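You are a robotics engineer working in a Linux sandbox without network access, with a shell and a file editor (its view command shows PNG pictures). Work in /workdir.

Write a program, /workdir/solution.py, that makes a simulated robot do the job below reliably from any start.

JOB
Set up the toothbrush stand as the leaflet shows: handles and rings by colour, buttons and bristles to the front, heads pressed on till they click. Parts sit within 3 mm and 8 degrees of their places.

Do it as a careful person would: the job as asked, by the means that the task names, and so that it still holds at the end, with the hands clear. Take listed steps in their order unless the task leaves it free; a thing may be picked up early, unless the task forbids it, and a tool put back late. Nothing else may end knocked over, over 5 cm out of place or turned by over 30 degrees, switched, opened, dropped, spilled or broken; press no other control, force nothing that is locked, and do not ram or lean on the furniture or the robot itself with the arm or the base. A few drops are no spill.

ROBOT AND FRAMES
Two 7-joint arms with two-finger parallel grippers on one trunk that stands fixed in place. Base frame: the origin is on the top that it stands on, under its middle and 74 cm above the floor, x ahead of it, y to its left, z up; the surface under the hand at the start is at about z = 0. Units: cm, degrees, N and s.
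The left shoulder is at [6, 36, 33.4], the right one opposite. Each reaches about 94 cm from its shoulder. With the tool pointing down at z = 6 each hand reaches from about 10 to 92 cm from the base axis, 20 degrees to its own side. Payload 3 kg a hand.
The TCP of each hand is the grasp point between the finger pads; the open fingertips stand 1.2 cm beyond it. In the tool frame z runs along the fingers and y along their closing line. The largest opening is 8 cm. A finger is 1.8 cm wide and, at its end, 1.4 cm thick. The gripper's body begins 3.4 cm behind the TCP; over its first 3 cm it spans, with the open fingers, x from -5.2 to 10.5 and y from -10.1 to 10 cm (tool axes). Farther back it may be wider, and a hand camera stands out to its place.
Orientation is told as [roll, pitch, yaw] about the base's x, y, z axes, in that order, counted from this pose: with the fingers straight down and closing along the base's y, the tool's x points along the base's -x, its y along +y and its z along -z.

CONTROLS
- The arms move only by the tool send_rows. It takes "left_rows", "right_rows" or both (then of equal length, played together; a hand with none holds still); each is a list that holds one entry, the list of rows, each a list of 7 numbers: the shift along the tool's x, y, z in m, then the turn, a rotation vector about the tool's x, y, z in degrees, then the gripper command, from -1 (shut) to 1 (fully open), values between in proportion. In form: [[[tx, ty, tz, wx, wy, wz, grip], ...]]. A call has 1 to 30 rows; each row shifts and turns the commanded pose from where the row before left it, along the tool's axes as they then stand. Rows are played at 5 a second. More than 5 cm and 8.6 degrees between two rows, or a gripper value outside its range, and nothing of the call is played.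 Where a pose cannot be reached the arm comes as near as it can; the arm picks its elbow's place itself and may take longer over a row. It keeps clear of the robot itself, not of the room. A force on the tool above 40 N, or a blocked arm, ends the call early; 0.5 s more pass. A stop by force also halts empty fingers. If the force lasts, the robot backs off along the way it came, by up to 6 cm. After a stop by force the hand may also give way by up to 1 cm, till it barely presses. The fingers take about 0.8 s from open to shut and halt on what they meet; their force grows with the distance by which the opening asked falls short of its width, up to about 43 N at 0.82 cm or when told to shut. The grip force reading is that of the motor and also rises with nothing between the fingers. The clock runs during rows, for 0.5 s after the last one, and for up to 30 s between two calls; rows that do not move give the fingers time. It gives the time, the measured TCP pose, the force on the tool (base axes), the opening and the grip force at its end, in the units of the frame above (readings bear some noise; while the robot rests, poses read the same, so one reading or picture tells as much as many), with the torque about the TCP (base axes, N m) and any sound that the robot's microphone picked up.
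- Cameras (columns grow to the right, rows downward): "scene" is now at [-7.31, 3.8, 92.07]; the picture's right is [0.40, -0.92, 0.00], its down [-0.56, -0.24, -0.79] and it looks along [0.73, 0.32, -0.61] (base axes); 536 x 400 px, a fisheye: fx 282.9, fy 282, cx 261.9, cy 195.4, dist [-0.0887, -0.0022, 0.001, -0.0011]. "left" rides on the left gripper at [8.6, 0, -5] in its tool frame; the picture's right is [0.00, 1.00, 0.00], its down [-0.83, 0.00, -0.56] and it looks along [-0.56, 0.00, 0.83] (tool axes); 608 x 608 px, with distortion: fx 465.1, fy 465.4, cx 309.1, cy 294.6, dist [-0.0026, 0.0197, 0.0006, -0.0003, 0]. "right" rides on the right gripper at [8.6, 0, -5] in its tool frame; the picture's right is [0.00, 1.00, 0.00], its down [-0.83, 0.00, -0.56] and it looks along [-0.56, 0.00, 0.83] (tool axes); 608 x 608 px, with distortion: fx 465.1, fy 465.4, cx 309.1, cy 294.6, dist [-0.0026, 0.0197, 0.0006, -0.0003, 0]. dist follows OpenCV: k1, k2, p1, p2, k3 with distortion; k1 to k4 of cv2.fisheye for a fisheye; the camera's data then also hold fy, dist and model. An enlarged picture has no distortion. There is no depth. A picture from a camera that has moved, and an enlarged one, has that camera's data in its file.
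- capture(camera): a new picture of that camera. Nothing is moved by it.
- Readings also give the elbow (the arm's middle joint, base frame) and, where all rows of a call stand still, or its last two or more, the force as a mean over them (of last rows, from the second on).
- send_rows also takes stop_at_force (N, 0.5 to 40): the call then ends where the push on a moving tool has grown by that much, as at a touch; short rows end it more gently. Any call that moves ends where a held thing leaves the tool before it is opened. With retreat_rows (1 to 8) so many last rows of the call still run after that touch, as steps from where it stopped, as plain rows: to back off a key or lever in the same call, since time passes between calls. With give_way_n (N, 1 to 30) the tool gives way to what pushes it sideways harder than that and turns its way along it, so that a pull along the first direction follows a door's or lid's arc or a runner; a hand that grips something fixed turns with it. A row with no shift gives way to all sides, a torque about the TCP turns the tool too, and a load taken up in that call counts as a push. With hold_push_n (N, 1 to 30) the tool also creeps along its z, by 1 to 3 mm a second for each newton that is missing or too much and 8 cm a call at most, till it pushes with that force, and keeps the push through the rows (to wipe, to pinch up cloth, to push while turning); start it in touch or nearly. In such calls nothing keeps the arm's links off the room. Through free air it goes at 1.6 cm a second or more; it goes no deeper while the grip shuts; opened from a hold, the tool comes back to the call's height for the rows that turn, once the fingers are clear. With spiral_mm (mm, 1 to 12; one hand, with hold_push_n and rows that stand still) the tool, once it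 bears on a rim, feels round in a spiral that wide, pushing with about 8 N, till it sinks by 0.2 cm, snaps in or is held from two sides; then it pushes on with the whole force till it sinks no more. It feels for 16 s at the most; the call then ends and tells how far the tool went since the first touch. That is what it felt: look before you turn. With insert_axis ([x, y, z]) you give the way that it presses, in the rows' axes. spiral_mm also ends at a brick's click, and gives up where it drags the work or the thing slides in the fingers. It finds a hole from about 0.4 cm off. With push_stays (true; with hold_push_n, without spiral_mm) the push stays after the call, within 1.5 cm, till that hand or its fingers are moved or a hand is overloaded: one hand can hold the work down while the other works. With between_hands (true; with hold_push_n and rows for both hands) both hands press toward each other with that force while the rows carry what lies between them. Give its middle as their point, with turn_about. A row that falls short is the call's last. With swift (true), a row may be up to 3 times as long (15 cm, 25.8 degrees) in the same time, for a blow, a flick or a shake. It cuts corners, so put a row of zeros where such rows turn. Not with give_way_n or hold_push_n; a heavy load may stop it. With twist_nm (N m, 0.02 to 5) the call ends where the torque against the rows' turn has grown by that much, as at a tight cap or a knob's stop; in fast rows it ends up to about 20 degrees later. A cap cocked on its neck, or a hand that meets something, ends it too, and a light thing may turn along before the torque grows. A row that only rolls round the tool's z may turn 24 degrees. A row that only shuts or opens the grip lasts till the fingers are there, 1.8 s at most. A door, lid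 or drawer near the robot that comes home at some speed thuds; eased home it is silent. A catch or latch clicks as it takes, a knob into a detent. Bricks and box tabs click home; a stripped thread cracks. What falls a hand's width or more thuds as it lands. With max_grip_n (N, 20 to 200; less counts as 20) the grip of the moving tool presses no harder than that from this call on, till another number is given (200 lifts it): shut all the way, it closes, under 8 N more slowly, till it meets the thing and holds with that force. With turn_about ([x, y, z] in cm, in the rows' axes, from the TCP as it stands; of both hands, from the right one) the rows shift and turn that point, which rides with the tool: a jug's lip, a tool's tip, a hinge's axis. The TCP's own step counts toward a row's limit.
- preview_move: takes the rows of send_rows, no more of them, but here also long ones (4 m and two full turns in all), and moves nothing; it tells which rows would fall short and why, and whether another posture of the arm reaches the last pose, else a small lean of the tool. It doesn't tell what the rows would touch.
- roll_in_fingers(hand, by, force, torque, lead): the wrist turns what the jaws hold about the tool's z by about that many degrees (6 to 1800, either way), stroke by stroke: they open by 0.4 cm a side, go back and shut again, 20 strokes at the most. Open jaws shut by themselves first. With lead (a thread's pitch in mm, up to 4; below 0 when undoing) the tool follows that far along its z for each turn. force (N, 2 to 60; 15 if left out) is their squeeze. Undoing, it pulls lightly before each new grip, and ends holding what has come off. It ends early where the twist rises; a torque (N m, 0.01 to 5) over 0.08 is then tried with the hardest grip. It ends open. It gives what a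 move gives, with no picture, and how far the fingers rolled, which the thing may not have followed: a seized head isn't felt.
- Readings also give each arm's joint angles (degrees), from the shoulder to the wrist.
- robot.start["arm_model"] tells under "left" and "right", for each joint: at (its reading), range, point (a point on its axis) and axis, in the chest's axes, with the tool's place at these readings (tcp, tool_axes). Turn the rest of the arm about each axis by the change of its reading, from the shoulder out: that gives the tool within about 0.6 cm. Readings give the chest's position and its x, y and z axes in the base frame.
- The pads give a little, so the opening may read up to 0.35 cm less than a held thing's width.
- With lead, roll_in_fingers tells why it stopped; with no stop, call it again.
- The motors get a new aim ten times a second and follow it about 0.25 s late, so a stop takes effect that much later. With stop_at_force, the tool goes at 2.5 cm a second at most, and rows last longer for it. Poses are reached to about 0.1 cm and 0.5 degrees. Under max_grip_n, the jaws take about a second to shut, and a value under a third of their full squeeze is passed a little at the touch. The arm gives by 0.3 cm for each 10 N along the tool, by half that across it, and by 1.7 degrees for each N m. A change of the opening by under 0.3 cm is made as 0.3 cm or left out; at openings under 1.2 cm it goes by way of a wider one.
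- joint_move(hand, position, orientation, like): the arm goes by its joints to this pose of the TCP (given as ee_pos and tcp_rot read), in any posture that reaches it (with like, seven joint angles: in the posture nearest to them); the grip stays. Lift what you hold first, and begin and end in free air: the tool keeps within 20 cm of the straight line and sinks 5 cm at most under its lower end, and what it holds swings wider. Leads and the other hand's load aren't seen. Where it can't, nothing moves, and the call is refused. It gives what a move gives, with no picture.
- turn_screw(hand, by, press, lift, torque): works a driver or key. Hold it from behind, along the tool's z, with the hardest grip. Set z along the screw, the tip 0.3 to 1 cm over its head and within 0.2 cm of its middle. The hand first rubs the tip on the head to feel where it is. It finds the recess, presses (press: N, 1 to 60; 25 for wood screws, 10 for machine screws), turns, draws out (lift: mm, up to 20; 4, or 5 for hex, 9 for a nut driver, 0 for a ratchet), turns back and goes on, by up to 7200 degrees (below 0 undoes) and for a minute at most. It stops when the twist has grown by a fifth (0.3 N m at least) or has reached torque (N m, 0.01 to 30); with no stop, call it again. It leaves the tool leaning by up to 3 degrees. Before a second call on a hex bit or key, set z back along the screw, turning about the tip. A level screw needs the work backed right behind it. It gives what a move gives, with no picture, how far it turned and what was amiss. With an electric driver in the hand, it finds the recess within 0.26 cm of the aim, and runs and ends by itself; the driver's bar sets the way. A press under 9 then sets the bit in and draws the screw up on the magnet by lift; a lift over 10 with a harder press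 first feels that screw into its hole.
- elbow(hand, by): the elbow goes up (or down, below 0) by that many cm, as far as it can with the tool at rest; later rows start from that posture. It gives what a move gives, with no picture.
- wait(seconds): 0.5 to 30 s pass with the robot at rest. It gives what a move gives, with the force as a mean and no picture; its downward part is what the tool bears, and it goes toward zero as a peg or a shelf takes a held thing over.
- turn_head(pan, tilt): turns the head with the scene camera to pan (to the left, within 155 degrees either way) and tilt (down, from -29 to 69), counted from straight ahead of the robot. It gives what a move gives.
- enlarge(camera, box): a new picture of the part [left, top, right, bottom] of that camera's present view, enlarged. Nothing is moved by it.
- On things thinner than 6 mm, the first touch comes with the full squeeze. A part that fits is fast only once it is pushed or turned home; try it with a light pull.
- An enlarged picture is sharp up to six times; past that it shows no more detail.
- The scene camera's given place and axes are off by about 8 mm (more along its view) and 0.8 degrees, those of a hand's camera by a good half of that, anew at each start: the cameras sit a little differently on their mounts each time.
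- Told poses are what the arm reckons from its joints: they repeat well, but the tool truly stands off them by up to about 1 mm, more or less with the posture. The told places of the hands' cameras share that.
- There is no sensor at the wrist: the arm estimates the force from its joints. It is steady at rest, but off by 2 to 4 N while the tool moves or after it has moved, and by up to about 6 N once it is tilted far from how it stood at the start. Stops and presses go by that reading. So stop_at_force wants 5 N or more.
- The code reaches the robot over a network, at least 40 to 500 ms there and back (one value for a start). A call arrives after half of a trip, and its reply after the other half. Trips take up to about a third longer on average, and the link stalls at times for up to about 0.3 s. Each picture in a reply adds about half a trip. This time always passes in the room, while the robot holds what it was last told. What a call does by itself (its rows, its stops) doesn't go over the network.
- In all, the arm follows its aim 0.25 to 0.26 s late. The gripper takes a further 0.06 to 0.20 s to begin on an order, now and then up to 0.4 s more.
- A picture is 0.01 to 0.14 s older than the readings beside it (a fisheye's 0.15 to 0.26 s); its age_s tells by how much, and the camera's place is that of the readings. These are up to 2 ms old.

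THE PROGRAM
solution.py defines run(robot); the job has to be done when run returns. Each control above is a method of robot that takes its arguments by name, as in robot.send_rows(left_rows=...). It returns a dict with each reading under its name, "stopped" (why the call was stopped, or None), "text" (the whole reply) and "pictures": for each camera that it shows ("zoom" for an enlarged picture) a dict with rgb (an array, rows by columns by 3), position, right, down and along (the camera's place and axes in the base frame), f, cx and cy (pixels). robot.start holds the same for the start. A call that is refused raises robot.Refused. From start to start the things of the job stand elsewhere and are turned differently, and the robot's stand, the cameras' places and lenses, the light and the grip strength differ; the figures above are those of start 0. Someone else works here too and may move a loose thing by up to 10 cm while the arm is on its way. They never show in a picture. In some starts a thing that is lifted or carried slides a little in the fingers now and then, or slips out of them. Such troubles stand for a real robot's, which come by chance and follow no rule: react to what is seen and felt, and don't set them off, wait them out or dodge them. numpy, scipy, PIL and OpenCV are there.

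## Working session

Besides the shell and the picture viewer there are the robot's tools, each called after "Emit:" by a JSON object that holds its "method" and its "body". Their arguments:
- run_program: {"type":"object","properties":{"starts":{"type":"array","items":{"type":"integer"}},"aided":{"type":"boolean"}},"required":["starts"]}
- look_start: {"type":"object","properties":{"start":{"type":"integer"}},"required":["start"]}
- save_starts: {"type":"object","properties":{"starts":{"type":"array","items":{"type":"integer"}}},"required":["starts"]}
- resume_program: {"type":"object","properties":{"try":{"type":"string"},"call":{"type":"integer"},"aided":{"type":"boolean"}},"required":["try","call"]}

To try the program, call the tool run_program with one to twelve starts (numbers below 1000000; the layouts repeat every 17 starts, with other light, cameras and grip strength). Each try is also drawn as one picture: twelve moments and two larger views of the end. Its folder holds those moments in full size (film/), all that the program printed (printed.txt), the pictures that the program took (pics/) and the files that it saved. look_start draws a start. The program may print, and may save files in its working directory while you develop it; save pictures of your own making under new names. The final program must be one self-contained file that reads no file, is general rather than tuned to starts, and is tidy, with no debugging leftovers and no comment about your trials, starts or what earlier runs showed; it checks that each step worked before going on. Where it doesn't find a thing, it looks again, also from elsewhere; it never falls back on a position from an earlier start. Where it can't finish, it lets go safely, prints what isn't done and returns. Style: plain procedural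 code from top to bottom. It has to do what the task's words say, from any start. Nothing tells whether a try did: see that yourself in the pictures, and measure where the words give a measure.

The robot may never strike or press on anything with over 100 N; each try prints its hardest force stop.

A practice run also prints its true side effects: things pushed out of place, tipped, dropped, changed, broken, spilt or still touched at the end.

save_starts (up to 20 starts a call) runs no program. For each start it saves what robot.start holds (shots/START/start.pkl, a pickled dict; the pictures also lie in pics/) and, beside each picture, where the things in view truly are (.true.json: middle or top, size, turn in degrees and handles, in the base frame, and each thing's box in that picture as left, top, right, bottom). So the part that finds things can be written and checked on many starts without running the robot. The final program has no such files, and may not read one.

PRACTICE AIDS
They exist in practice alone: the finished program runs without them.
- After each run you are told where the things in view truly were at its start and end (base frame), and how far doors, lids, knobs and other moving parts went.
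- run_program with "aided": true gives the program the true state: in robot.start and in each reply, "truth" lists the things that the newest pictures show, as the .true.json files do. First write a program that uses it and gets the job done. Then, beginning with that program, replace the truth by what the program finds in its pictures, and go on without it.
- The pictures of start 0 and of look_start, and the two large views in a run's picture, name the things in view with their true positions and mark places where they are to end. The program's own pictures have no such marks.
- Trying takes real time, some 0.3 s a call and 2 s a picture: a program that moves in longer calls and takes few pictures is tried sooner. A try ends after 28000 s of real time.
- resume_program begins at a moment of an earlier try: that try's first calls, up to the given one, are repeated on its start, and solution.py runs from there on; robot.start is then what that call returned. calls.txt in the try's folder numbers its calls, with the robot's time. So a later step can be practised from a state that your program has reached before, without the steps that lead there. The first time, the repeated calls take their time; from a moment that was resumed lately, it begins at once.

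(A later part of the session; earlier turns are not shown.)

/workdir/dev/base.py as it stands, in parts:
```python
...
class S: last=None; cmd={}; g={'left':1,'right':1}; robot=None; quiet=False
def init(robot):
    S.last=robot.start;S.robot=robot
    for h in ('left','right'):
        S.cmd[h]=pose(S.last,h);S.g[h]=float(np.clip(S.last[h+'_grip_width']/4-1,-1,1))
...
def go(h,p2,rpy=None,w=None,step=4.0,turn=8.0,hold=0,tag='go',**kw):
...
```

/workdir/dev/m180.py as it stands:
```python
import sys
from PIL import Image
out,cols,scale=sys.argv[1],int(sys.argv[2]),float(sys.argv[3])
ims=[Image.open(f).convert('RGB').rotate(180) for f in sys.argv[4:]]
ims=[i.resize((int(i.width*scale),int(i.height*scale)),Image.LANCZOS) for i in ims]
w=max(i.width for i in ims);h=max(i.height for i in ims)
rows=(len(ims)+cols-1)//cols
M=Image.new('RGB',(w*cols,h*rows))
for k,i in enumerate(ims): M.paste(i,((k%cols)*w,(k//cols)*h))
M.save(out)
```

Emit:
{"method": "run_program", "body": {"starts": [1701,3402,5103,6804,8505,10206,11908,13609,15311,17012]}}

```text
start 1701: the program ran to its end; ended at 444 s after 269 calls; force stops 0; side effects: none; picture: runs/010_start1701/film.png
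truly, at the start (base frame, cm): toothbrush handle middle [41.6, -25.5, 8.4], turned 90.0 degrees; marker ring middle [60.1, -18.0, 1.3], turned 90.0 degrees; travel cover middle [52.6, 23.0, 5.9], turned 90.0 degrees; toothbrush handle middle [41.6, -18.5, 8.4], turned 90.0 degrees; marker ring middle [60.1, -31.0, 1.3], turned 90.0 degrees; travel cover middle [52.6, 29.8, 5.9], turned 90.0 degrees; toothbrush handle middle [41.6, -32.5, 8.4], turned 90.0 degrees; marker ring middle [60.1, -24.5, 1.3], turned 90.0 degrees; travel cover middle [52.6, 36.6, 5.9], turned 90.0 degrees; rinsing cup middle [41.6, 24.0, 5.2], turned 90.0 degrees; rinsing cup middle [41.6, 35.0, 5.2], turned 90.0 degrees; toothpaste pump middle [61.6, 35.0, 7.7], turned 90.0 degrees; sand timer middle [60.6, 17.0, 5.2], turned 90.0 degrees; dental pick pot middle [60.6, 8.0, 4.1], turned 90.0 degrees; floss case middle [60.6, -3.0, 3.2], turned 90.0 degrees; brush head middle [51.7, -31.0, 4.4], turned 90.0 degrees
truly, at the end (base frame, cm): toothbrush handle middle [48.7, -8.9, 9.8], turned 88.0 degrees; marker ring middle [48.6, -9.0, 15.1], turned 89.0 degrees; travel cover middle [48.7, -8.9, 18.5], turned 90.0 degrees; toothbrush handle middle [48.7, -3.0, 9.8], turned 91.0 degrees; marker ring middle [48.7, -3.0, 15.1], turned 91.0 degrees; travel cover middle [48.7, -2.9, 18.5], turned 90.0 degrees; toothbrush handle middle [48.7, 3.0, 9.8], turned 90.0 degrees; marker ring middle [48.7, 3.0, 15.1], turned 90.0 degrees; travel cover middle [48.7, 3.0, 18.5], turned 90.0 degrees; rinsing cup middle [42.5, -8.6, 6.6], turned 90.0 degrees; rinsing cup middle [42.5, -1.0, 6.6], turned 90.0 degrees; toothpaste pump middle [42.6, 6.3, 9.1], turned 90.0 degrees; sand timer middle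 [48.7, 8.5, 6.6], turned 90.0 degrees; dental pick pot middle [48.7, 13.6, 5.5], turned 90.0 degrees; floss case middle [42.6, 12.9, 4.6], turned 90.0 degrees; brush head middle [48.8, 3.0, 19.0], turned 90.0 degrees

start 3402: the program ran to its end; ended at 424 s after 269 calls; force stops 0; side effects: none; picture: runs/010_start3402/film.png
truly, at the start (base frame, cm): toothbrush handle middle [41.6, -25.5, 8.4], turned 90.0 degrees; marker ring middle [60.1, -18.0, 1.3], turned 90.0 degrees; travel cover middle [52.6, 23.0, 5.9], turned 90.0 degrees; toothbrush handle middle [41.6, -18.5, 8.4], turned 90.0 degrees; marker ring middle [60.1, -31.0, 1.3], turned 90.0 degrees; travel cover middle [52.6, 29.8, 5.9], turned 90.0 degrees; toothbrush handle middle [41.6, -32.5, 8.4], turned 90.0 degrees; marker ring middle [60.1, -24.5, 1.3], turned 90.0 degrees; travel cover middle [52.6, 36.6, 5.9], turned 90.0 degrees; rinsing cup middle [41.6, 24.0, 5.2], turned 90.0 degrees; rinsing cup middle [41.6, 35.0, 5.2], turned 90.0 degrees; toothpaste pump middle [61.6, 35.0, 7.7], turned 90.0 degrees; sand timer middle [60.6, 17.0, 5.2], turned 90.0 degrees; dental pick pot middle [60.6, 8.0, 4.1], turned 90.0 degrees; floss case middle [60.6, -3.0, 3.2], turned 90.0 degrees; brush head middle [51.7, -31.0, 4.4], turned 90.0 degrees
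truly, at the end (base frame, cm): toothbrush handle middle [48.7, -9.0, 9.8], turned 87.0 degrees; marker ring middle [48.7, -9.0, 15.1], turned 88.0 degrees; travel cover middle [48.8, -9.0, 18.5], turned 90.0 degrees; toothbrush handle middle [48.7, -2.9, 9.8], turned 91.0 degrees; marker ring middle [48.6, -3.0, 15.1], turned 90.0 degrees; travel cover middle [48.7, -3.0, 18.5], turned 90.0 degrees; toothbrush handle middle [48.7, 3.1, 9.8], turned 90.0 degrees; marker ring middle [48.7, 3.1, 15.1], turned 90.0 degrees; travel cover middle [48.7, 3.1, 18.5], turned 90.0 degrees; rinsing cup middle [42.5, -8.6, 6.6], turned 89.0 degrees; rinsing cup middle [42.5, -1.0, 6.6], turned 90.0 degrees; toothpaste pump middle [42.5, 6.2, 9.1], turned 90.0 degrees; sand timer middle [48.7, 8.5, 6.6], turned 90.0 degrees; dental pick pot middle [48.7, 13.6, 5.5], turned 90.0 degrees; floss case middle [42.5, 12.8, 4.6], turned 90.0 degrees; brush head middle [48.8, 3.1, 19.0], turned 90.0 degrees

start 5103: the program ran to its end; ended at 442 s after 269 calls; force stops 0; side effects: none; picture: runs/010_start5103/film.png
truly, at the start (base frame, cm): toothbrush handle middle [41.6, -25.5, 8.4], turned 90.0 degrees; marker ring middle [60.1, -18.0, 1.3], turned 90.0 degrees; travel cover middle [52.6, 23.0, 5.9], turned 90.0 degrees; toothbrush handle middle [41.6, -18.5, 8.4], turned 90.0 degrees; marker ring middle [60.1, -31.0, 1.3], turned 90.0 degrees; travel cover middle [52.6, 29.8, 5.9], turned 90.0 degrees; toothbrush handle middle [41.6, -32.5, 8.4], turned 90.0 degrees; marker ring middle [60.1, -24.5, 1.3], turned 90.0 degrees; travel cover middle [52.6, 36.6, 5.9], turned 90.0 degrees; rinsing cup middle [41.6, 24.0, 5.2], turned 90.0 degrees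; rinsing cup middle [41.6, 35.0, 5.2], turned 90.0 degrees; toothpaste pump middle [61.6, 35.0, 7.7], turned 90.0 degrees; sand timer middle [60.6, 17.0, 5.2], turned 90.0 degrees; dental pick pot middle [60.6, 8.0, 4.1], turned 90.0 degrees; floss case middle [60.6, -3.0, 3.2], turned 90.0 degrees; brush head middle [51.7, -31.0, 4.4], turned 90.0 degrees
truly, at the end (base frame, cm): toothbrush handle middle [48.7, -9.0, 9.8], turned 90.0 degrees; marker ring middle [48.7, -9.0, 15.1], turned 90.0 degrees; travel cover middle [48.7, -9.0, 18.5], turned 90.0 degrees; toothbrush handle middle [48.7, -3.0, 9.8], turned 90.0 degrees; marker ring middle [48.6, -3.0, 15.1], turned 90.0 degrees; travel cover middle [48.7, -2.9, 18.5], turned 90.0 degrees; toothbrush handle middle [48.7, 3.0, 9.8], turned 90.0 degrees; marker ring middle [48.8, 3.0, 15.1], turned 90.0 degrees; travel cover middle [48.7, 3.0, 18.5], turned 90.0 degrees; rinsing cup middle [42.5, -8.6, 6.6], turned 90.0 degrees; rinsing cup middle [42.5, -1.0, 6.6], turned 90.0 degrees; toothpaste pump middle [42.5, 6.2, 9.1], turned 90.0 degrees; sand timer middle [48.7, 8.4, 6.6], turned 90.0 degrees; dental pick pot middle [48.7, 13.6, 5.5], turned 90.0 degrees; floss case middle [42.6, 12.8, 4.6], turned 90.0 degrees; brush head middle [48.8, 3.0, 19.0], turned 90.0 degrees

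start 6804: the program ran to its end; ended at 443 s after 269 calls; force stops 0; side effects: none; picture: runs/010_start6804/film.png
truly, at the start (base frame, cm): toothbrush handle middle [41.6, -25.5, 8.4], turned 90.0 degrees; marker ring middle [60.1, -18.0, 1.3], turned 90.0 degrees; travel cover middle [52.6, 23.0, 5.9], turned 90.0 degrees; toothbrush handle middle [41.6, -18.5, 8.4], turned 90.0 degrees; marker ring middle [60.1, -31.0, 1.3], turned 90.0 degrees; travel cover middle [52.6, 29.8, 5.9], turned 90.0 degrees; toothbrush handle middle [41.6, -32.5, 8.4], turned 90.0 degrees; marker ring middle [60.1, -24.5, 1.3], turned 90.0 degrees; travel cover middle [52.6, 36.6, 5.9], turned 90.0 degrees; rinsing cup middle [41.6, 24.0, 5.2], turned 90.0 degrees; rinsing cup middle [41.6, 35.0, 5.2], turned 90.0 degrees; toothpaste pump middle [61.6, 35.0, 7.7], turned 90.0 degrees; sand timer middle [60.6, 17.0, 5.2], turned 90.0 degrees; dental pick pot middle [60.6, 8.0, 4.1], turned 90.0 degrees; floss case middle [60.6, -3.0, 3.2], turned 90.0 degrees; brush head middle [51.7, -31.0, 4.4], turned 90.0 degrees
truly, at the end (base frame, cm): toothbrush handle middle [48.7, -9.0, 9.8], turned 88.0 degrees; marker ring middle [48.6, -9.1, 15.1], turned 89.0 degrees; travel cover middle [48.6, -9.0, 18.5], turned 90.0 degrees; toothbrush handle middle [48.7, -3.0, 9.8], turned 90.0 degrees; marker ring middle [48.7, -3.0, 15.1], turned 90.0 degrees; travel cover middle [48.7, -3.0, 18.5], turned 90.0 degrees; toothbrush handle middle [48.7, 3.0, 9.8], turned 90.0 degrees; marker ring middle [48.6, 3.0, 15.1], turned 90.0 degrees; travel cover middle [48.7, 3.1, 18.5], turned 90.0 degrees; rinsing cup middle [42.5, -8.6, 6.6], turned 90.0 degrees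; rinsing cup middle [42.5, -1.0, 6.6], turned 90.0 degrees; toothpaste pump middle [42.5, 6.3, 9.1], turned 90.0 degrees; sand timer middle [48.7, 8.4, 6.6], turned 90.0 degrees; dental pick pot middle [48.7, 13.6, 5.5], turned 90.0 degrees; floss case middle [42.5, 12.8, 4.6], turned 90.0 degrees; brush head middle [48.8, 3.0, 19.0], turned 90.0 degrees

start 8505: the program ran to its end; ended at 490 s after 269 calls; force stops 0; side effects: none; picture: runs/010_start8505/film.png
truly, at the start (base frame, cm): toothbrush handle middle [41.6, -25.5, 8.4], turned 90.0 degrees; marker ring middle [60.1, -18.0, 1.3], turned 90.0 degrees; travel cover middle [52.6, 23.0, 5.9], turned 90.0 degrees; toothbrush handle middle [41.6, -18.5, 8.4], turned 90.0 degrees; marker ring middle [60.1, -31.0, 1.3], turned 90.0 degrees; travel cover middle [52.6, 29.8, 5.9], turned 90.0 degrees; toothbrush handle middle [41.6, -32.5, 8.4], turned 90.0 degrees; marker ring middle [60.1, -24.5, 1.3], turned 90.0 degrees; travel cover middle [52.6, 36.6, 5.9], turned 90.0 degrees; rinsing cup middle [41.6, 24.0, 5.2], turned 90.0 degrees; rinsing cup middle [41.6, 35.0, 5.2], turned 90.0 degrees; toothpaste pump middle [61.6, 35.0, 7.7], turned 90.0 degrees; sand timer middle [60.6, 17.0, 5.2], turned 90.0 degrees; dental pick pot middle [60.6, 8.0, 4.1], turned 90.0 degrees; floss case middle [60.6, -3.0, 3.2], turned 90.0 degrees; brush head middle [51.7, -31.0, 4.4], turned 90.0 degrees
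truly, at the end (base frame, cm): toothbrush handle middle [48.7, -9.0, 9.8], turned 88.0 degrees; marker ring middle [48.7, -9.0, 15.1], turned 94.0 degrees; travel cover middle [48.7, -9.0, 18.5], turned 90.0 degrees; toothbrush handle middle [48.7, -3.0, 9.8], turned 90.0 degrees; marker ring middle [48.8, -3.0, 15.1], turned 90.0 degrees; travel cover middle [48.7, -2.9, 18.5], turned 90.0 degrees; toothbrush handle middle [48.7, 3.0, 9.8], turned 90.0 degrees; marker ring middle [48.6, 3.1, 15.1], turned 90.0 degrees; travel cover middle [48.7, 3.0, 18.5], turned 90.0 degrees; rinsing cup middle [42.5, -8.6, 6.6], turned 90.0 degrees; rinsing cup middle [42.5, -1.0, 6.6], turned 90.0 degrees; toothpaste pump middle [42.5, 6.2, 9.1], turned 90.0 degrees; sand timer middle [48.8, 8.4, 6.6], turned 90.0 degrees; dental pick pot middle [48.7, 13.5, 5.5], turned 90.0 degrees; floss case middle [42.5, 12.8, 4.6], turned 90.0 degrees; brush head middle [48.8, 3.0, 19.0], turned 90.0 degrees

start 10206: the program ran to its end; ended at 444 s after 269 calls; force stops 1, the hardest at 40 N; side effects: none; picture: runs/010_start10206/film.png
truly, at the start (base frame, cm): toothbrush handle middle [41.6, -25.5, 8.4], turned 90.0 degrees; marker ring middle [60.1, -18.0, 1.3], turned 90.0 degrees; travel cover middle [52.6, 23.0, 5.9], turned 90.0 degrees; toothbrush handle middle [41.6, -18.5, 8.4], turned 90.0 degrees; marker ring middle [60.1, -31.0, 1.3], turned 90.0 degrees; travel cover middle [52.6, 29.8, 5.9], turned 90.0 degrees; toothbrush handle middle [41.6, -32.5, 8.4], turned 90.0 degrees; marker ring middle [60.1, -24.5, 1.3], turned 90.0 degrees; travel cover middle [52.6, 36.6, 5.9], turned 90.0 degrees; rinsing cup middle [41.6, 24.0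, 5.2], turned 90.0 degrees; rinsing cup middle [41.6, 35.0, 5.2], turned 90.0 degrees; toothpaste pump middle [61.6, 35.0, 7.7], turned 90.0 degrees; sand timer middle [60.6, 17.0, 5.2], turned 90.0 degrees; dental pick pot middle [60.6, 8.0, 4.1], turned 90.0 degrees; floss case middle [60.6, -3.0, 3.2], turned 90.0 degrees; brush head middle [51.7, -31.0, 4.4], turned 90.0 degrees
truly, at the end (base frame, cm): toothbrush handle middle [48.7, -9.0, 9.8], turned 86.0 degrees; marker ring middle [48.6, -9.0, 15.1], turned 97.0 degrees; travel cover middle [48.7, -8.9, 18.5], turned 90.0 degrees; toothbrush handle middle [41.2, -20.7, 8.4], turned 87.0 degrees; marker ring middle [48.7, -3.1, 2.7], turned 90.0 degrees; travel cover middle [49.0, -3.1, 9.0], turned 90.0 degrees; toothbrush handle middle [48.7, 3.0, 9.8], turned 90.0 degrees; marker ring middle [48.7, 3.0, 15.1], turned 68.0 degrees; travel cover middle [48.6, 3.1, 18.5], turned 90.0 degrees; rinsing cup middle [42.5, -8.6, 6.6], turned 90.0 degrees; rinsing cup middle [42.4, 25.4, 5.2], turned 93.0 degrees; toothpaste pump middle [42.5, 6.2, 9.1], turned 90.0 degrees; sand timer middle [48.7, 8.5, 6.6], turned 90.0 degrees; dental pick pot middle [48.7, 13.5, 5.5], turned 90.0 degrees; floss case middle [42.5, 12.8, 4.6], turned 90.0 degrees; brush head middle [48.8, 3.0, 19.0], turned 90.0 degrees

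start 11908: the program ran to its end; ended at 449 s after 269 calls; force stops 0; side effects: none; picture: runs/010_start11908/film.png
truly, at the start (base frame, cm): toothbrush handle middle [41.6, -25.5, 8.4], turned 90.0 degrees; marker ring middle [60.1, -18.0, 1.3], turned 90.0 degrees; travel cover middle [52.6, 23.0, 5.9], turned 90.0 degrees; toothbrush handle middle [41.6, -18.5, 8.4], turned 90.0 degrees; marker ring middle [60.1, -31.0, 1.3], turned 90.0 degrees; travel cover middle [52.6, 29.8, 5.9], turned 90.0 degrees; toothbrush handle middle [41.6, -32.5, 8.4], turned 90.0 degrees; marker ring middle [60.1, -24.5, 1.3], turned 90.0 degrees; travel cover middle [52.6, 36.6, 5.9], turned 90.0 degrees; rinsing cup middle [41.6, 24.0, 5.2], turned 90.0 degrees; rinsing cup middle [41.6, 35.0, 5.2], turned 90.0 degrees; toothpaste pump middle [61.6, 35.0, 7.7], turned 90.0 degrees; sand timer middle [60.6, 17.0, 5.2], turned 90.0 degrees; dental pick pot middle [60.6, 8.0, 4.1], turned 90.0 degrees; floss case middle [60.6, -3.0, 3.2], turned 90.0 degrees; brush head middle [51.7, -31.0, 4.4], turned 90.0 degrees
truly, at the end (base frame, cm): toothbrush handle middle [48.7, -9.0, 9.8], turned 88.0 degrees; marker ring middle [48.7, -9.0, 15.1], turned 90.0 degrees; travel cover middle [48.6, -9.0, 18.5], turned 90.0 degrees; toothbrush handle middle [48.7, -3.0, 9.8], turned 90.0 degrees; marker ring middle [48.7, -3.0, 15.1], turned 90.0 degrees; travel cover middle [48.7, -2.9, 18.5], turned 90.0 degrees; toothbrush handle middle [48.7, 3.0, 9.8], turned 90.0 degrees; marker ring middle [48.6, 3.0, 15.1], turned 90.0 degrees; travel cover middle [48.7, 3.1, 18.5], turned 90.0 degrees; rinsing cup middle [42.5, -8.6, 6.6], turned 90.0 degrees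; rinsing cup middle [42.5, -1.0, 6.6], turned 90.0 degrees; toothpaste pump middle [42.5, 6.3, 9.1], turned 90.0 degrees; sand timer middle [48.7, 8.4, 6.6], turned 90.0 degrees; dental pick pot middle [48.6, 13.5, 5.5], turned 90.0 degrees; floss case middle [42.5, 12.8, 4.6], turned 90.0 degrees; brush head middle [48.8, 3.0, 19.0], turned 90.0 degrees

start 13609: the program ran to its end; ended at 426 s after 269 calls; force stops 0; side effects: none; picture: runs/010_start13609/film.png
truly, at the start (base frame, cm): toothbrush handle middle [41.6, -25.5, 8.4], turned 90.0 degrees; marker ring middle [60.1, -18.0, 1.3], turned 90.0 degrees; travel cover middle [52.6, 23.0, 5.9], turned 90.0 degrees; toothbrush handle middle [41.6, -18.5, 8.4], turned 90.0 degrees; marker ring middle [60.1, -31.0, 1.3], turned 90.0 degrees; travel cover middle [52.6, 29.8, 5.9], turned 90.0 degrees; toothbrush handle middle [41.6, -32.5, 8.4], turned 90.0 degrees; marker ring middle [60.1, -24.5, 1.3], turned 90.0 degrees; travel cover middle [52.6, 36.6, 5.9], turned 90.0 degrees; rinsing cup middle [41.6, 24.0, 5.2], turned 90.0 degrees; rinsing cup middle [41.6, 35.0, 5.2], turned 90.0 degrees; toothpaste pump middle [61.6, 35.0, 7.7], turned 90.0 degrees; sand timer middle [60.6, 17.0, 5.2], turned 90.0 degrees; dental pick pot middle [60.6, 8.0, 4.1], turned 90.0 degrees; floss case middle [60.6, -3.0, 3.2], turned 90.0 degrees; brush head middle [51.7, -31.0, 4.4], turned 90.0 degrees
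truly, at the end (base frame, cm): toothbrush handle middle [48.7, -9.0, 9.8], turned 88.0 degrees; marker ring middle [48.8, -9.0, 15.1], turned 92.0 degrees; travel cover middle [48.6, -9.0, 18.5], turned 90.0 degrees; toothbrush handle middle [48.7, -3.0, 9.8], turned 91.0 degrees; marker ring middle [48.7, -3.1, 15.1], turned 90.0 degrees; travel cover middle [48.7, -3.0, 18.5], turned 97.0 degrees; toothbrush handle middle [48.7, 3.0, 9.8], turned 95.0 degrees; marker ring middle [48.7, 3.1, 15.1], turned 90.0 degrees; travel cover middle [48.7, 3.0, 18.5], turned 90.0 degrees; rinsing cup middle [42.5, -8.6, 6.6], turned 90.0 degrees; rinsing cup middle [42.5, -1.0, 6.6], turned 90.0 degrees; toothpaste pump middle [42.6, 6.2, 9.1], turned 90.0 degrees; sand timer middle [48.7, 8.5, 6.6], turned 90.0 degrees; dental pick pot middle [48.8, 13.5, 5.5], turned 90.0 degrees; floss case middle [42.6, 12.7, 4.6], turned 90.0 degrees; brush head middle [48.8, 3.0, 19.0], turned 90.0 degrees

start 15311: the program ran to its end; ended at 468 s after 269 calls; force stops 0; side effects: none; picture: runs/010_start15311/film.png
truly, at the start (base frame, cm): toothbrush handle middle [41.6, -25.5, 8.4], turned 90.0 degrees; marker ring middle [60.1, -18.0, 1.3], turned 90.0 degrees; travel cover middle [52.6, 23.0, 5.9], turned 90.0 degrees; toothbrush handle middle [41.6, -18.5, 8.4], turned 90.0 degrees; marker ring middle [60.1, -31.0, 1.3], turned 90.0 degrees; travel cover middle [52.6, 29.8, 5.9], turned 90.0 degrees; toothbrush handle middle [41.6, -32.5, 8.4], turned 90.0 degrees; marker ring middle [60.1, -24.5, 1.3], turned 90.0 degrees; travel cover middle [52.6, 36.6, 5.9], turned 90.0 degrees; rinsing cup middle [41.6, 24.0, 5.2], turned 90.0 degrees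; rinsing cup middle [41.6, 35.0, 5.2], turned 90.0 degrees; toothpaste pump middle [61.6, 35.0, 7.7], turned 90.0 degrees; sand timer middle [60.6, 17.0, 5.2], turned 90.0 degrees; dental pick pot middle [60.6, 8.0, 4.1], turned 90.0 degrees; floss case middle [60.6, -3.0, 3.2], turned 90.0 degrees; brush head middle [51.7, -31.0, 4.4], turned 90.0 degrees
truly, at the end (base frame, cm): toothbrush handle middle [48.7, -9.0, 9.8], turned 88.0 degrees; marker ring middle [48.7, -9.0, 15.1], turned 88.0 degrees; travel cover middle [48.7, -9.0, 18.5], turned 90.0 degrees; toothbrush handle middle [48.7, -3.0, 9.8], turned 90.0 degrees; marker ring middle [48.7, -3.0, 15.1], turned 90.0 degrees; travel cover middle [48.6, -3.0, 18.5], turned 90.0 degrees; toothbrush handle middle [48.7, 3.1, 9.8], turned 90.0 degrees; marker ring middle [48.7, 3.1, 15.1], turned 90.0 degrees; travel cover middle [48.7, 3.0, 18.5], turned 90.0 degrees; rinsing cup middle [42.5, -8.6, 6.6], turned 90.0 degrees; rinsing cup middle [42.5, -1.0, 6.6], turned 90.0 degrees; toothpaste pump middle [42.5, 6.2, 9.1], turned 88.0 degrees; sand timer middle [48.7, 8.5, 6.6], turned 90.0 degrees; dental pick pot middle [48.7, 13.6, 5.5], turned 90.0 degrees; floss case middle [42.5, 12.8, 4.6], turned 90.0 degrees; brush head middle [48.8, 3.0, 19.0], turned 90.0 degrees

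start 17012: the program ran to its end; ended at 491 s after 269 calls; force stops 0; side effects: none; picture: runs/010_start17012/film.png
truly, at the start (base frame, cm): toothbrush handle middle [41.6, -25.5, 8.4], turned 90.0 degrees; marker ring middle [60.1, -18.0, 1.3], turned 90.0 degrees; travel cover middle [52.6, 23.0, 5.9], turned 90.0 degrees; toothbrush handle middle [41.6, -18.5, 8.4], turned 90.0 degrees; marker ring middle [60.1, -31.0, 1.3], turned 90.0 degrees; travel cover middle [52.6, 29.8, 5.9], turned 90.0 degrees; toothbrush handle middle [41.6, -32.5, 8.4], turned 90.0 degrees; marker ring middle [60.1, -24.5, 1.3], turned 90.0 degrees; travel cover middle [52.6, 36.6, 5.9], turned 90.0 degrees; rinsing cup middle [41.6, 24.0, 5.2], turned 90.0 degrees; rinsing cup middle [41.6, 35.0, 5.2], turned 90.0 degrees; toothpaste pump middle [61.6, 35.0, 7.7], turned 90.0 degrees; sand timer middle [60.6, 17.0, 5.2], turned 90.0 degrees; dental pick pot middle [60.6, 8.0, 4.1], turned 90.0 degrees; floss case middle [60.6, -3.0, 3.2], turned 90.0 degrees; brush head middle [51.7, -31.0, 4.4], turned 90.0 degrees
truly, at the end (base frame, cm): toothbrush handle middle [48.7, -9.0, 9.8], turned 89.0 degrees; marker ring middle [48.7, -9.0, 15.1], turned 90.0 degrees; travel cover middle [48.7, -9.0, 18.5], turned 90.0 degrees; toothbrush handle middle [48.7, -3.0, 9.8], turned 90.0 degrees; marker ring middle [48.7, -3.0, 15.1], turned 90.0 degrees; travel cover middle [48.7, -3.0, 18.5], turned 90.0 degrees; toothbrush handle middle [48.7, 3.0, 9.8], turned 90.0 degrees; marker ring middle [48.7, 3.0, 15.1], turned 90.0 degrees; travel cover middle [48.7, 3.1, 18.5], turned 90.0 degrees; rinsing cup middle [42.5, -8.6, 6.6], turned 90.0 degrees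; rinsing cup middle [42.5, -1.1, 6.6], turned 90.0 degrees; toothpaste pump middle [42.5, 6.2, 9.1], turned 90.0 degrees; sand timer middle [48.7, 8.5, 6.6], turned 90.0 degrees; dental pick pot middle [48.8, 13.5, 5.5], turned 90.0 degrees; floss case middle [42.5, 12.8, 4.6], turned 90.0 degrees; brush head middle [48.8, 3.0, 19.0], turned 90.0 degrees
```

```bash
cd /workdir; grep -vE 'NOT SEEN' runs/010_start10206/log.txt | sed -E 's/ j \[[^]]*\]//; s/, /,/g' | cut -c1-250 | sed -n '1,8p;25,32p'; F=($(ls runs/010_start10206/pics/*.png | grep -v 000_)); python3 dev/m180.py view/a.png 4 0.7 ${F[@]:0:4} ${F[@]:12:4}; echo; grep -h "^grip" runs/0{09,10}*/log.txt | awk '{for(i=1;i<=NF;i++) if($i=="w") print $(i+1)}' | sort -n | uniq -c | awk '{printf "%s:%s ",$2,$1}'; echo;  grep -h "^hover" runs/0{09,10}*/log.txt | awk '{for(i=1;i<=NF;i++) if($i=="w") print $(i+1)}' | sort -n | uniq -c | awk '{printf "%s:%s ",$2,$1}'; grep -c snap runs/010*/log.txt
```

```text
== cup 12.1
grip l [41.6,24.0,8.3] err [-0.05,0.02,0.0] [0.0,0.0,-0.0] F [2.4,0.3,1.8] w 5.64 26.1  20.4 
hover l [42.5,-8.48,11.5] err [0.0,0.06,0.01] [0.0,0.0,-0.0] F [1.4,-2.1,-1.3] w 5.64 25.9  27.8 
down l [42.5,-8.48,9.7] err [0.0,-0.01,0.05] [-0.3,-0.0,-0.0] F [2.6,0.7,1.8] w 5.64 25.5  30.0 
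== cup 32.6
grip l [41.6,35.0,8.3] err [-0.04,-0.02,-0.03] [0.0,0.0,-0.0] F [-0.6,-1.3,0.6] w 0.0 20.2  42.4 
hover l [42.5,-0.98,11.5] err [0.01,-0.02,-0.02] [0.0,0.0,-0.1] F [0.1,-2.8,0.3] w 0.0 20.2  49.9 
down l [42.5,-0.98,9.7] err [0.03,-0.01,-0.02] [0.0,0.0,-0.0] F [1.8,-2.2,1.0] w 0.0 20.1  52.2 
== handle 142.1
grip r [41.6,-18.5,12.9] err [0.01,0.04,0.0] [0.1,-0.1,0.0] F [0.2,-2.1,2.5] w 2.6 26.3  150.7 
go r [41.6,-18.5,31.0] err [0.01,-0.01,-7.14] [0.1,-0.1,0.0] F [0.2,-1.6,1.0] w 0.0 19.4 stopped in row 4 (right hand): the held thing left the tool; the commanded pose is now the measured one 153.2 
hover r [48.7,-2.98,17.7] err [0.03,-0.02,-0.01] [0.0,0.0,0.0] F [0.6,-0.7,1.9] w 0.0 19.0  157.8 
down r [48.7,-2.98,14.3] err [0.06,-0.01,0.01] [-0.0,0.1,-0.0] F [0.3,-0.8,2.4] w 0.0 19.0  161.1 
== handle 164.3
go r [41.6,-25.5,16.4] err [0.01,-0.05,0.28] [-0.0,0.5,0.0] F [-1.0,-0.4,1.4] w 4.69 0.0 stopped in row 4 (right hand): the force on the tool passed its limit at 40 N (the readings are from after the stop); the commanded pose is now the measured one 
go r [41.6,-25.5,12.9] err [0.09,-0.07,3.75] [0.0,0.0,0.0] F [-0.2,-0.6,2.0] w 4.69 0.3 stopped in row 1 (right hand): the force on the tool changed by as much as was asked; the commanded pose now lies on the row's line,as far along as the tool got 1

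0.0:1 0.29:1 1.08:1 1.09:2 1.1:13 1.11:2 1.12:11 1.13:4 1.14:13 1.15:1 1.16:6 1.17:1 1.9:1 1.91:1 1.93:2 1.94:21 1.95:12 1.96:11 1.97:6 2.01:1 2.02:1 2.04:2 2.05:5 2.06:2 2.09:2 2.1:3 2.11:2 2.55:2 2.57:9 2.58:26 2.59:3 2.6:8 2.61:5 2.81:5 2.82:9 2.83:9 2.84:18 2.85:10 2.86:3 3.07:1 3.08:1 3.15:1 3.19:5 3.2:8 3.21:2 3.53:5 3.54:6 3.55:5 3.56:1 3.57:1 4.13:1 4.14:2 4.19:2 4.2:8 4.21:2 4.22:3 5.62:5 5.63:6 5.64:19 5.65:1 5.66:4 
0.0:2 0.31:1 1.06:1 1.08:1 1.09:3 1.1:12 1.11:2 1.12:11 1.13:4 1.14:13 1.16:6 1.17:1 1.82:1 1.84:1 1.9:1 1.91:1 1.93:2 1.94:21 1.95:12 1.96:10 1.97:5 2.01:2 2.02:1 2.04:2 2.05:5 2.06:1 2.09:2 2.1:3 2.11:2 2.55:2 2.57:10 2.58:25 2.59:3 2.6:7 2.61:5 2.81:6 2.82:10 2.83:9 2.84:16 2.85:10 2.86:3 3.07:1 3.08:1 3.12:1 3.19:5 3.2:8 3.21:2 3.53:6 3.54:6 3.55:4 3.56:1 3.57:1 4.13:1 4.14:2 4.19:2 4.2:8 4.21:2 4.22:3 5.62:5 5.63:6 5.64:19 5.65:1 5.66:4 runs/010_start10206/log.txt:2
runs/010_start11908/log.txt:3
runs/010_start13609/log.txt:3
runs/010_start15311/log.txt:3
runs/010_start1701/log.txt:3
runs/010_start17012/log.txt:3
runs/010_start3402/log.txt:3
runs/010_start5103/log.txt:3
runs/010_start6804/log.txt:3
runs/010_start8505/log.txt:3
```

View /workdir/view/a.png

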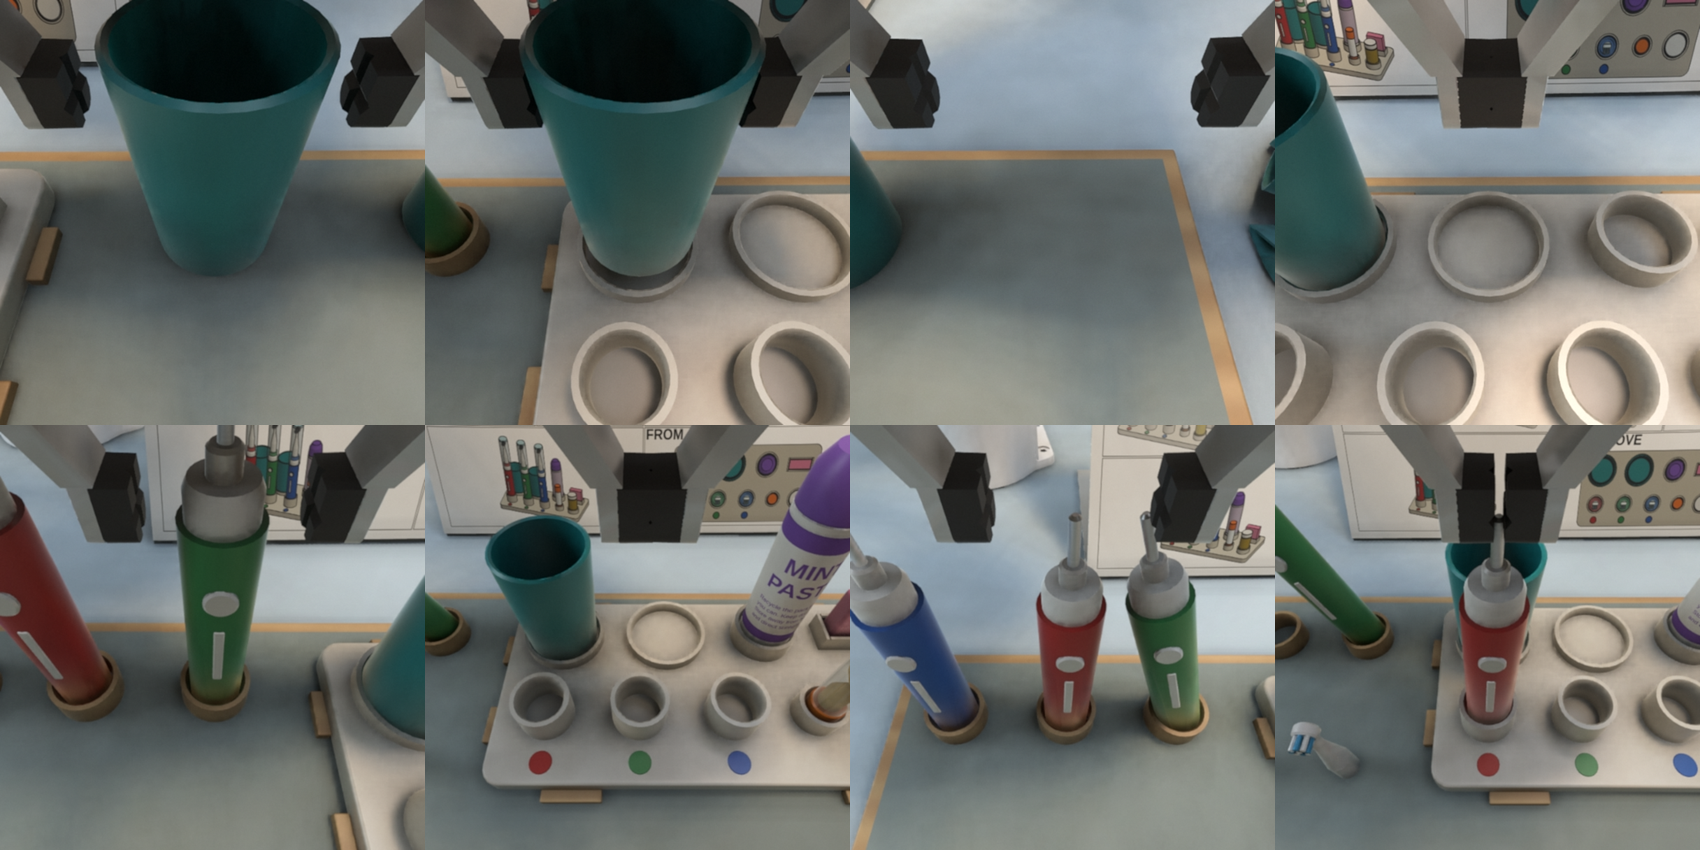

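```bash
cd /workdir; mkdir -p src
cat > dev/collect.py <<'E'
def things(r):
    t=r.get('truth',[]);return t['things'] if isinstance(t,dict) else t
SH={'left':np.array([6,36.]),'right':np.array([6,-36.])}
def az(h,p): d=np.array(p[:2])-SH[h];return np.degrees(np.arctan2(d[1],d[0]))
def u(a): return np.array([np.cos(np.radians(a)),np.sin(np.radians(a)),0])
def run(robot):
    init(robot);S.quiet=False
    LOG=open('log.txt','w');import sys;sys.stdout=LOG
    t=[t for t in things(robot.start) if 'pot' in t['name']][0];fr=t['yaw']-90
    O=np.array(t['centre'])-14.5*u(fr)-6*u(fr+90);O[2]=3
    robot.turn_head(pan=0,tilt=58)
    for cx,cy in ((.5,.5),(.28,.5),(.72,.5)):
        robot.enlarge(camera='scene',box=[int(536*cx-90),int(400*cy-67),int(536*cx+90),int(400*cy+67)])
    Y={'left':0,'right':0}
    def mv(h,p,yaw,tilt):
        n=int(abs(yaw-Y[h])//150)+1;p0=S.cmd[h][0];y0=Y[h]
        for k in range(1,n+1): go(h,p0+(np.array(p)-p0)*k/n,[0,-tilt,y0+(yaw-y0)*k/n],hold=2)
        Y[h]=yaw
    def view(h,X,yaw,tilt,z):
        a=np.radians(tilt);ch=z+5*np.cos(a)-8.6*np.sin(a);back=8.6*np.cos(a)+5*np.sin(a)
        p=X+u(yaw)*(back-(ch-X[2])*np.tan(np.radians(25+tilt)));p[2]=z
        mv(h,p,yaw,tilt);robot.capture(camera=h)
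    def yawfor(h,X,j7): return az(h,X)+(j7 if h=='left' else -j7)
    mv('left',[38,60,40],0,0);mv('right',[38,-60,40],0,0)
    for h in ('left','right'):
        mv(h,[*(O[:2]+(SH[h]-O[:2])*.1),36],yawfor(h,O,0),0)
        for j7,tl,z in ((60,0,24),(0,-20,24),(-55,0,28),(-110,22,24),(-165,0,23)): view(h,O,yawfor(h,O,j7),tl,z)
        sg=1 if h=='left' else -1
        for L,j7 in ((0,-165),(sg*26,-165),(sg*26,-100)):
            X=O+5.5*u(fr)+L*u(fr+90);mv(h,[*S.cmd[h][0][:2],33],Y[h],0);view(h,X,yawfor(h,X,j7),0,33)
        mv(h,[38,sg*60,40],yawfor(h,[38,sg*60],-100),0)
    LOG.flush()
E
cat dev/base.py dev/collect.py > solution.py
```

```text
(no output)
```

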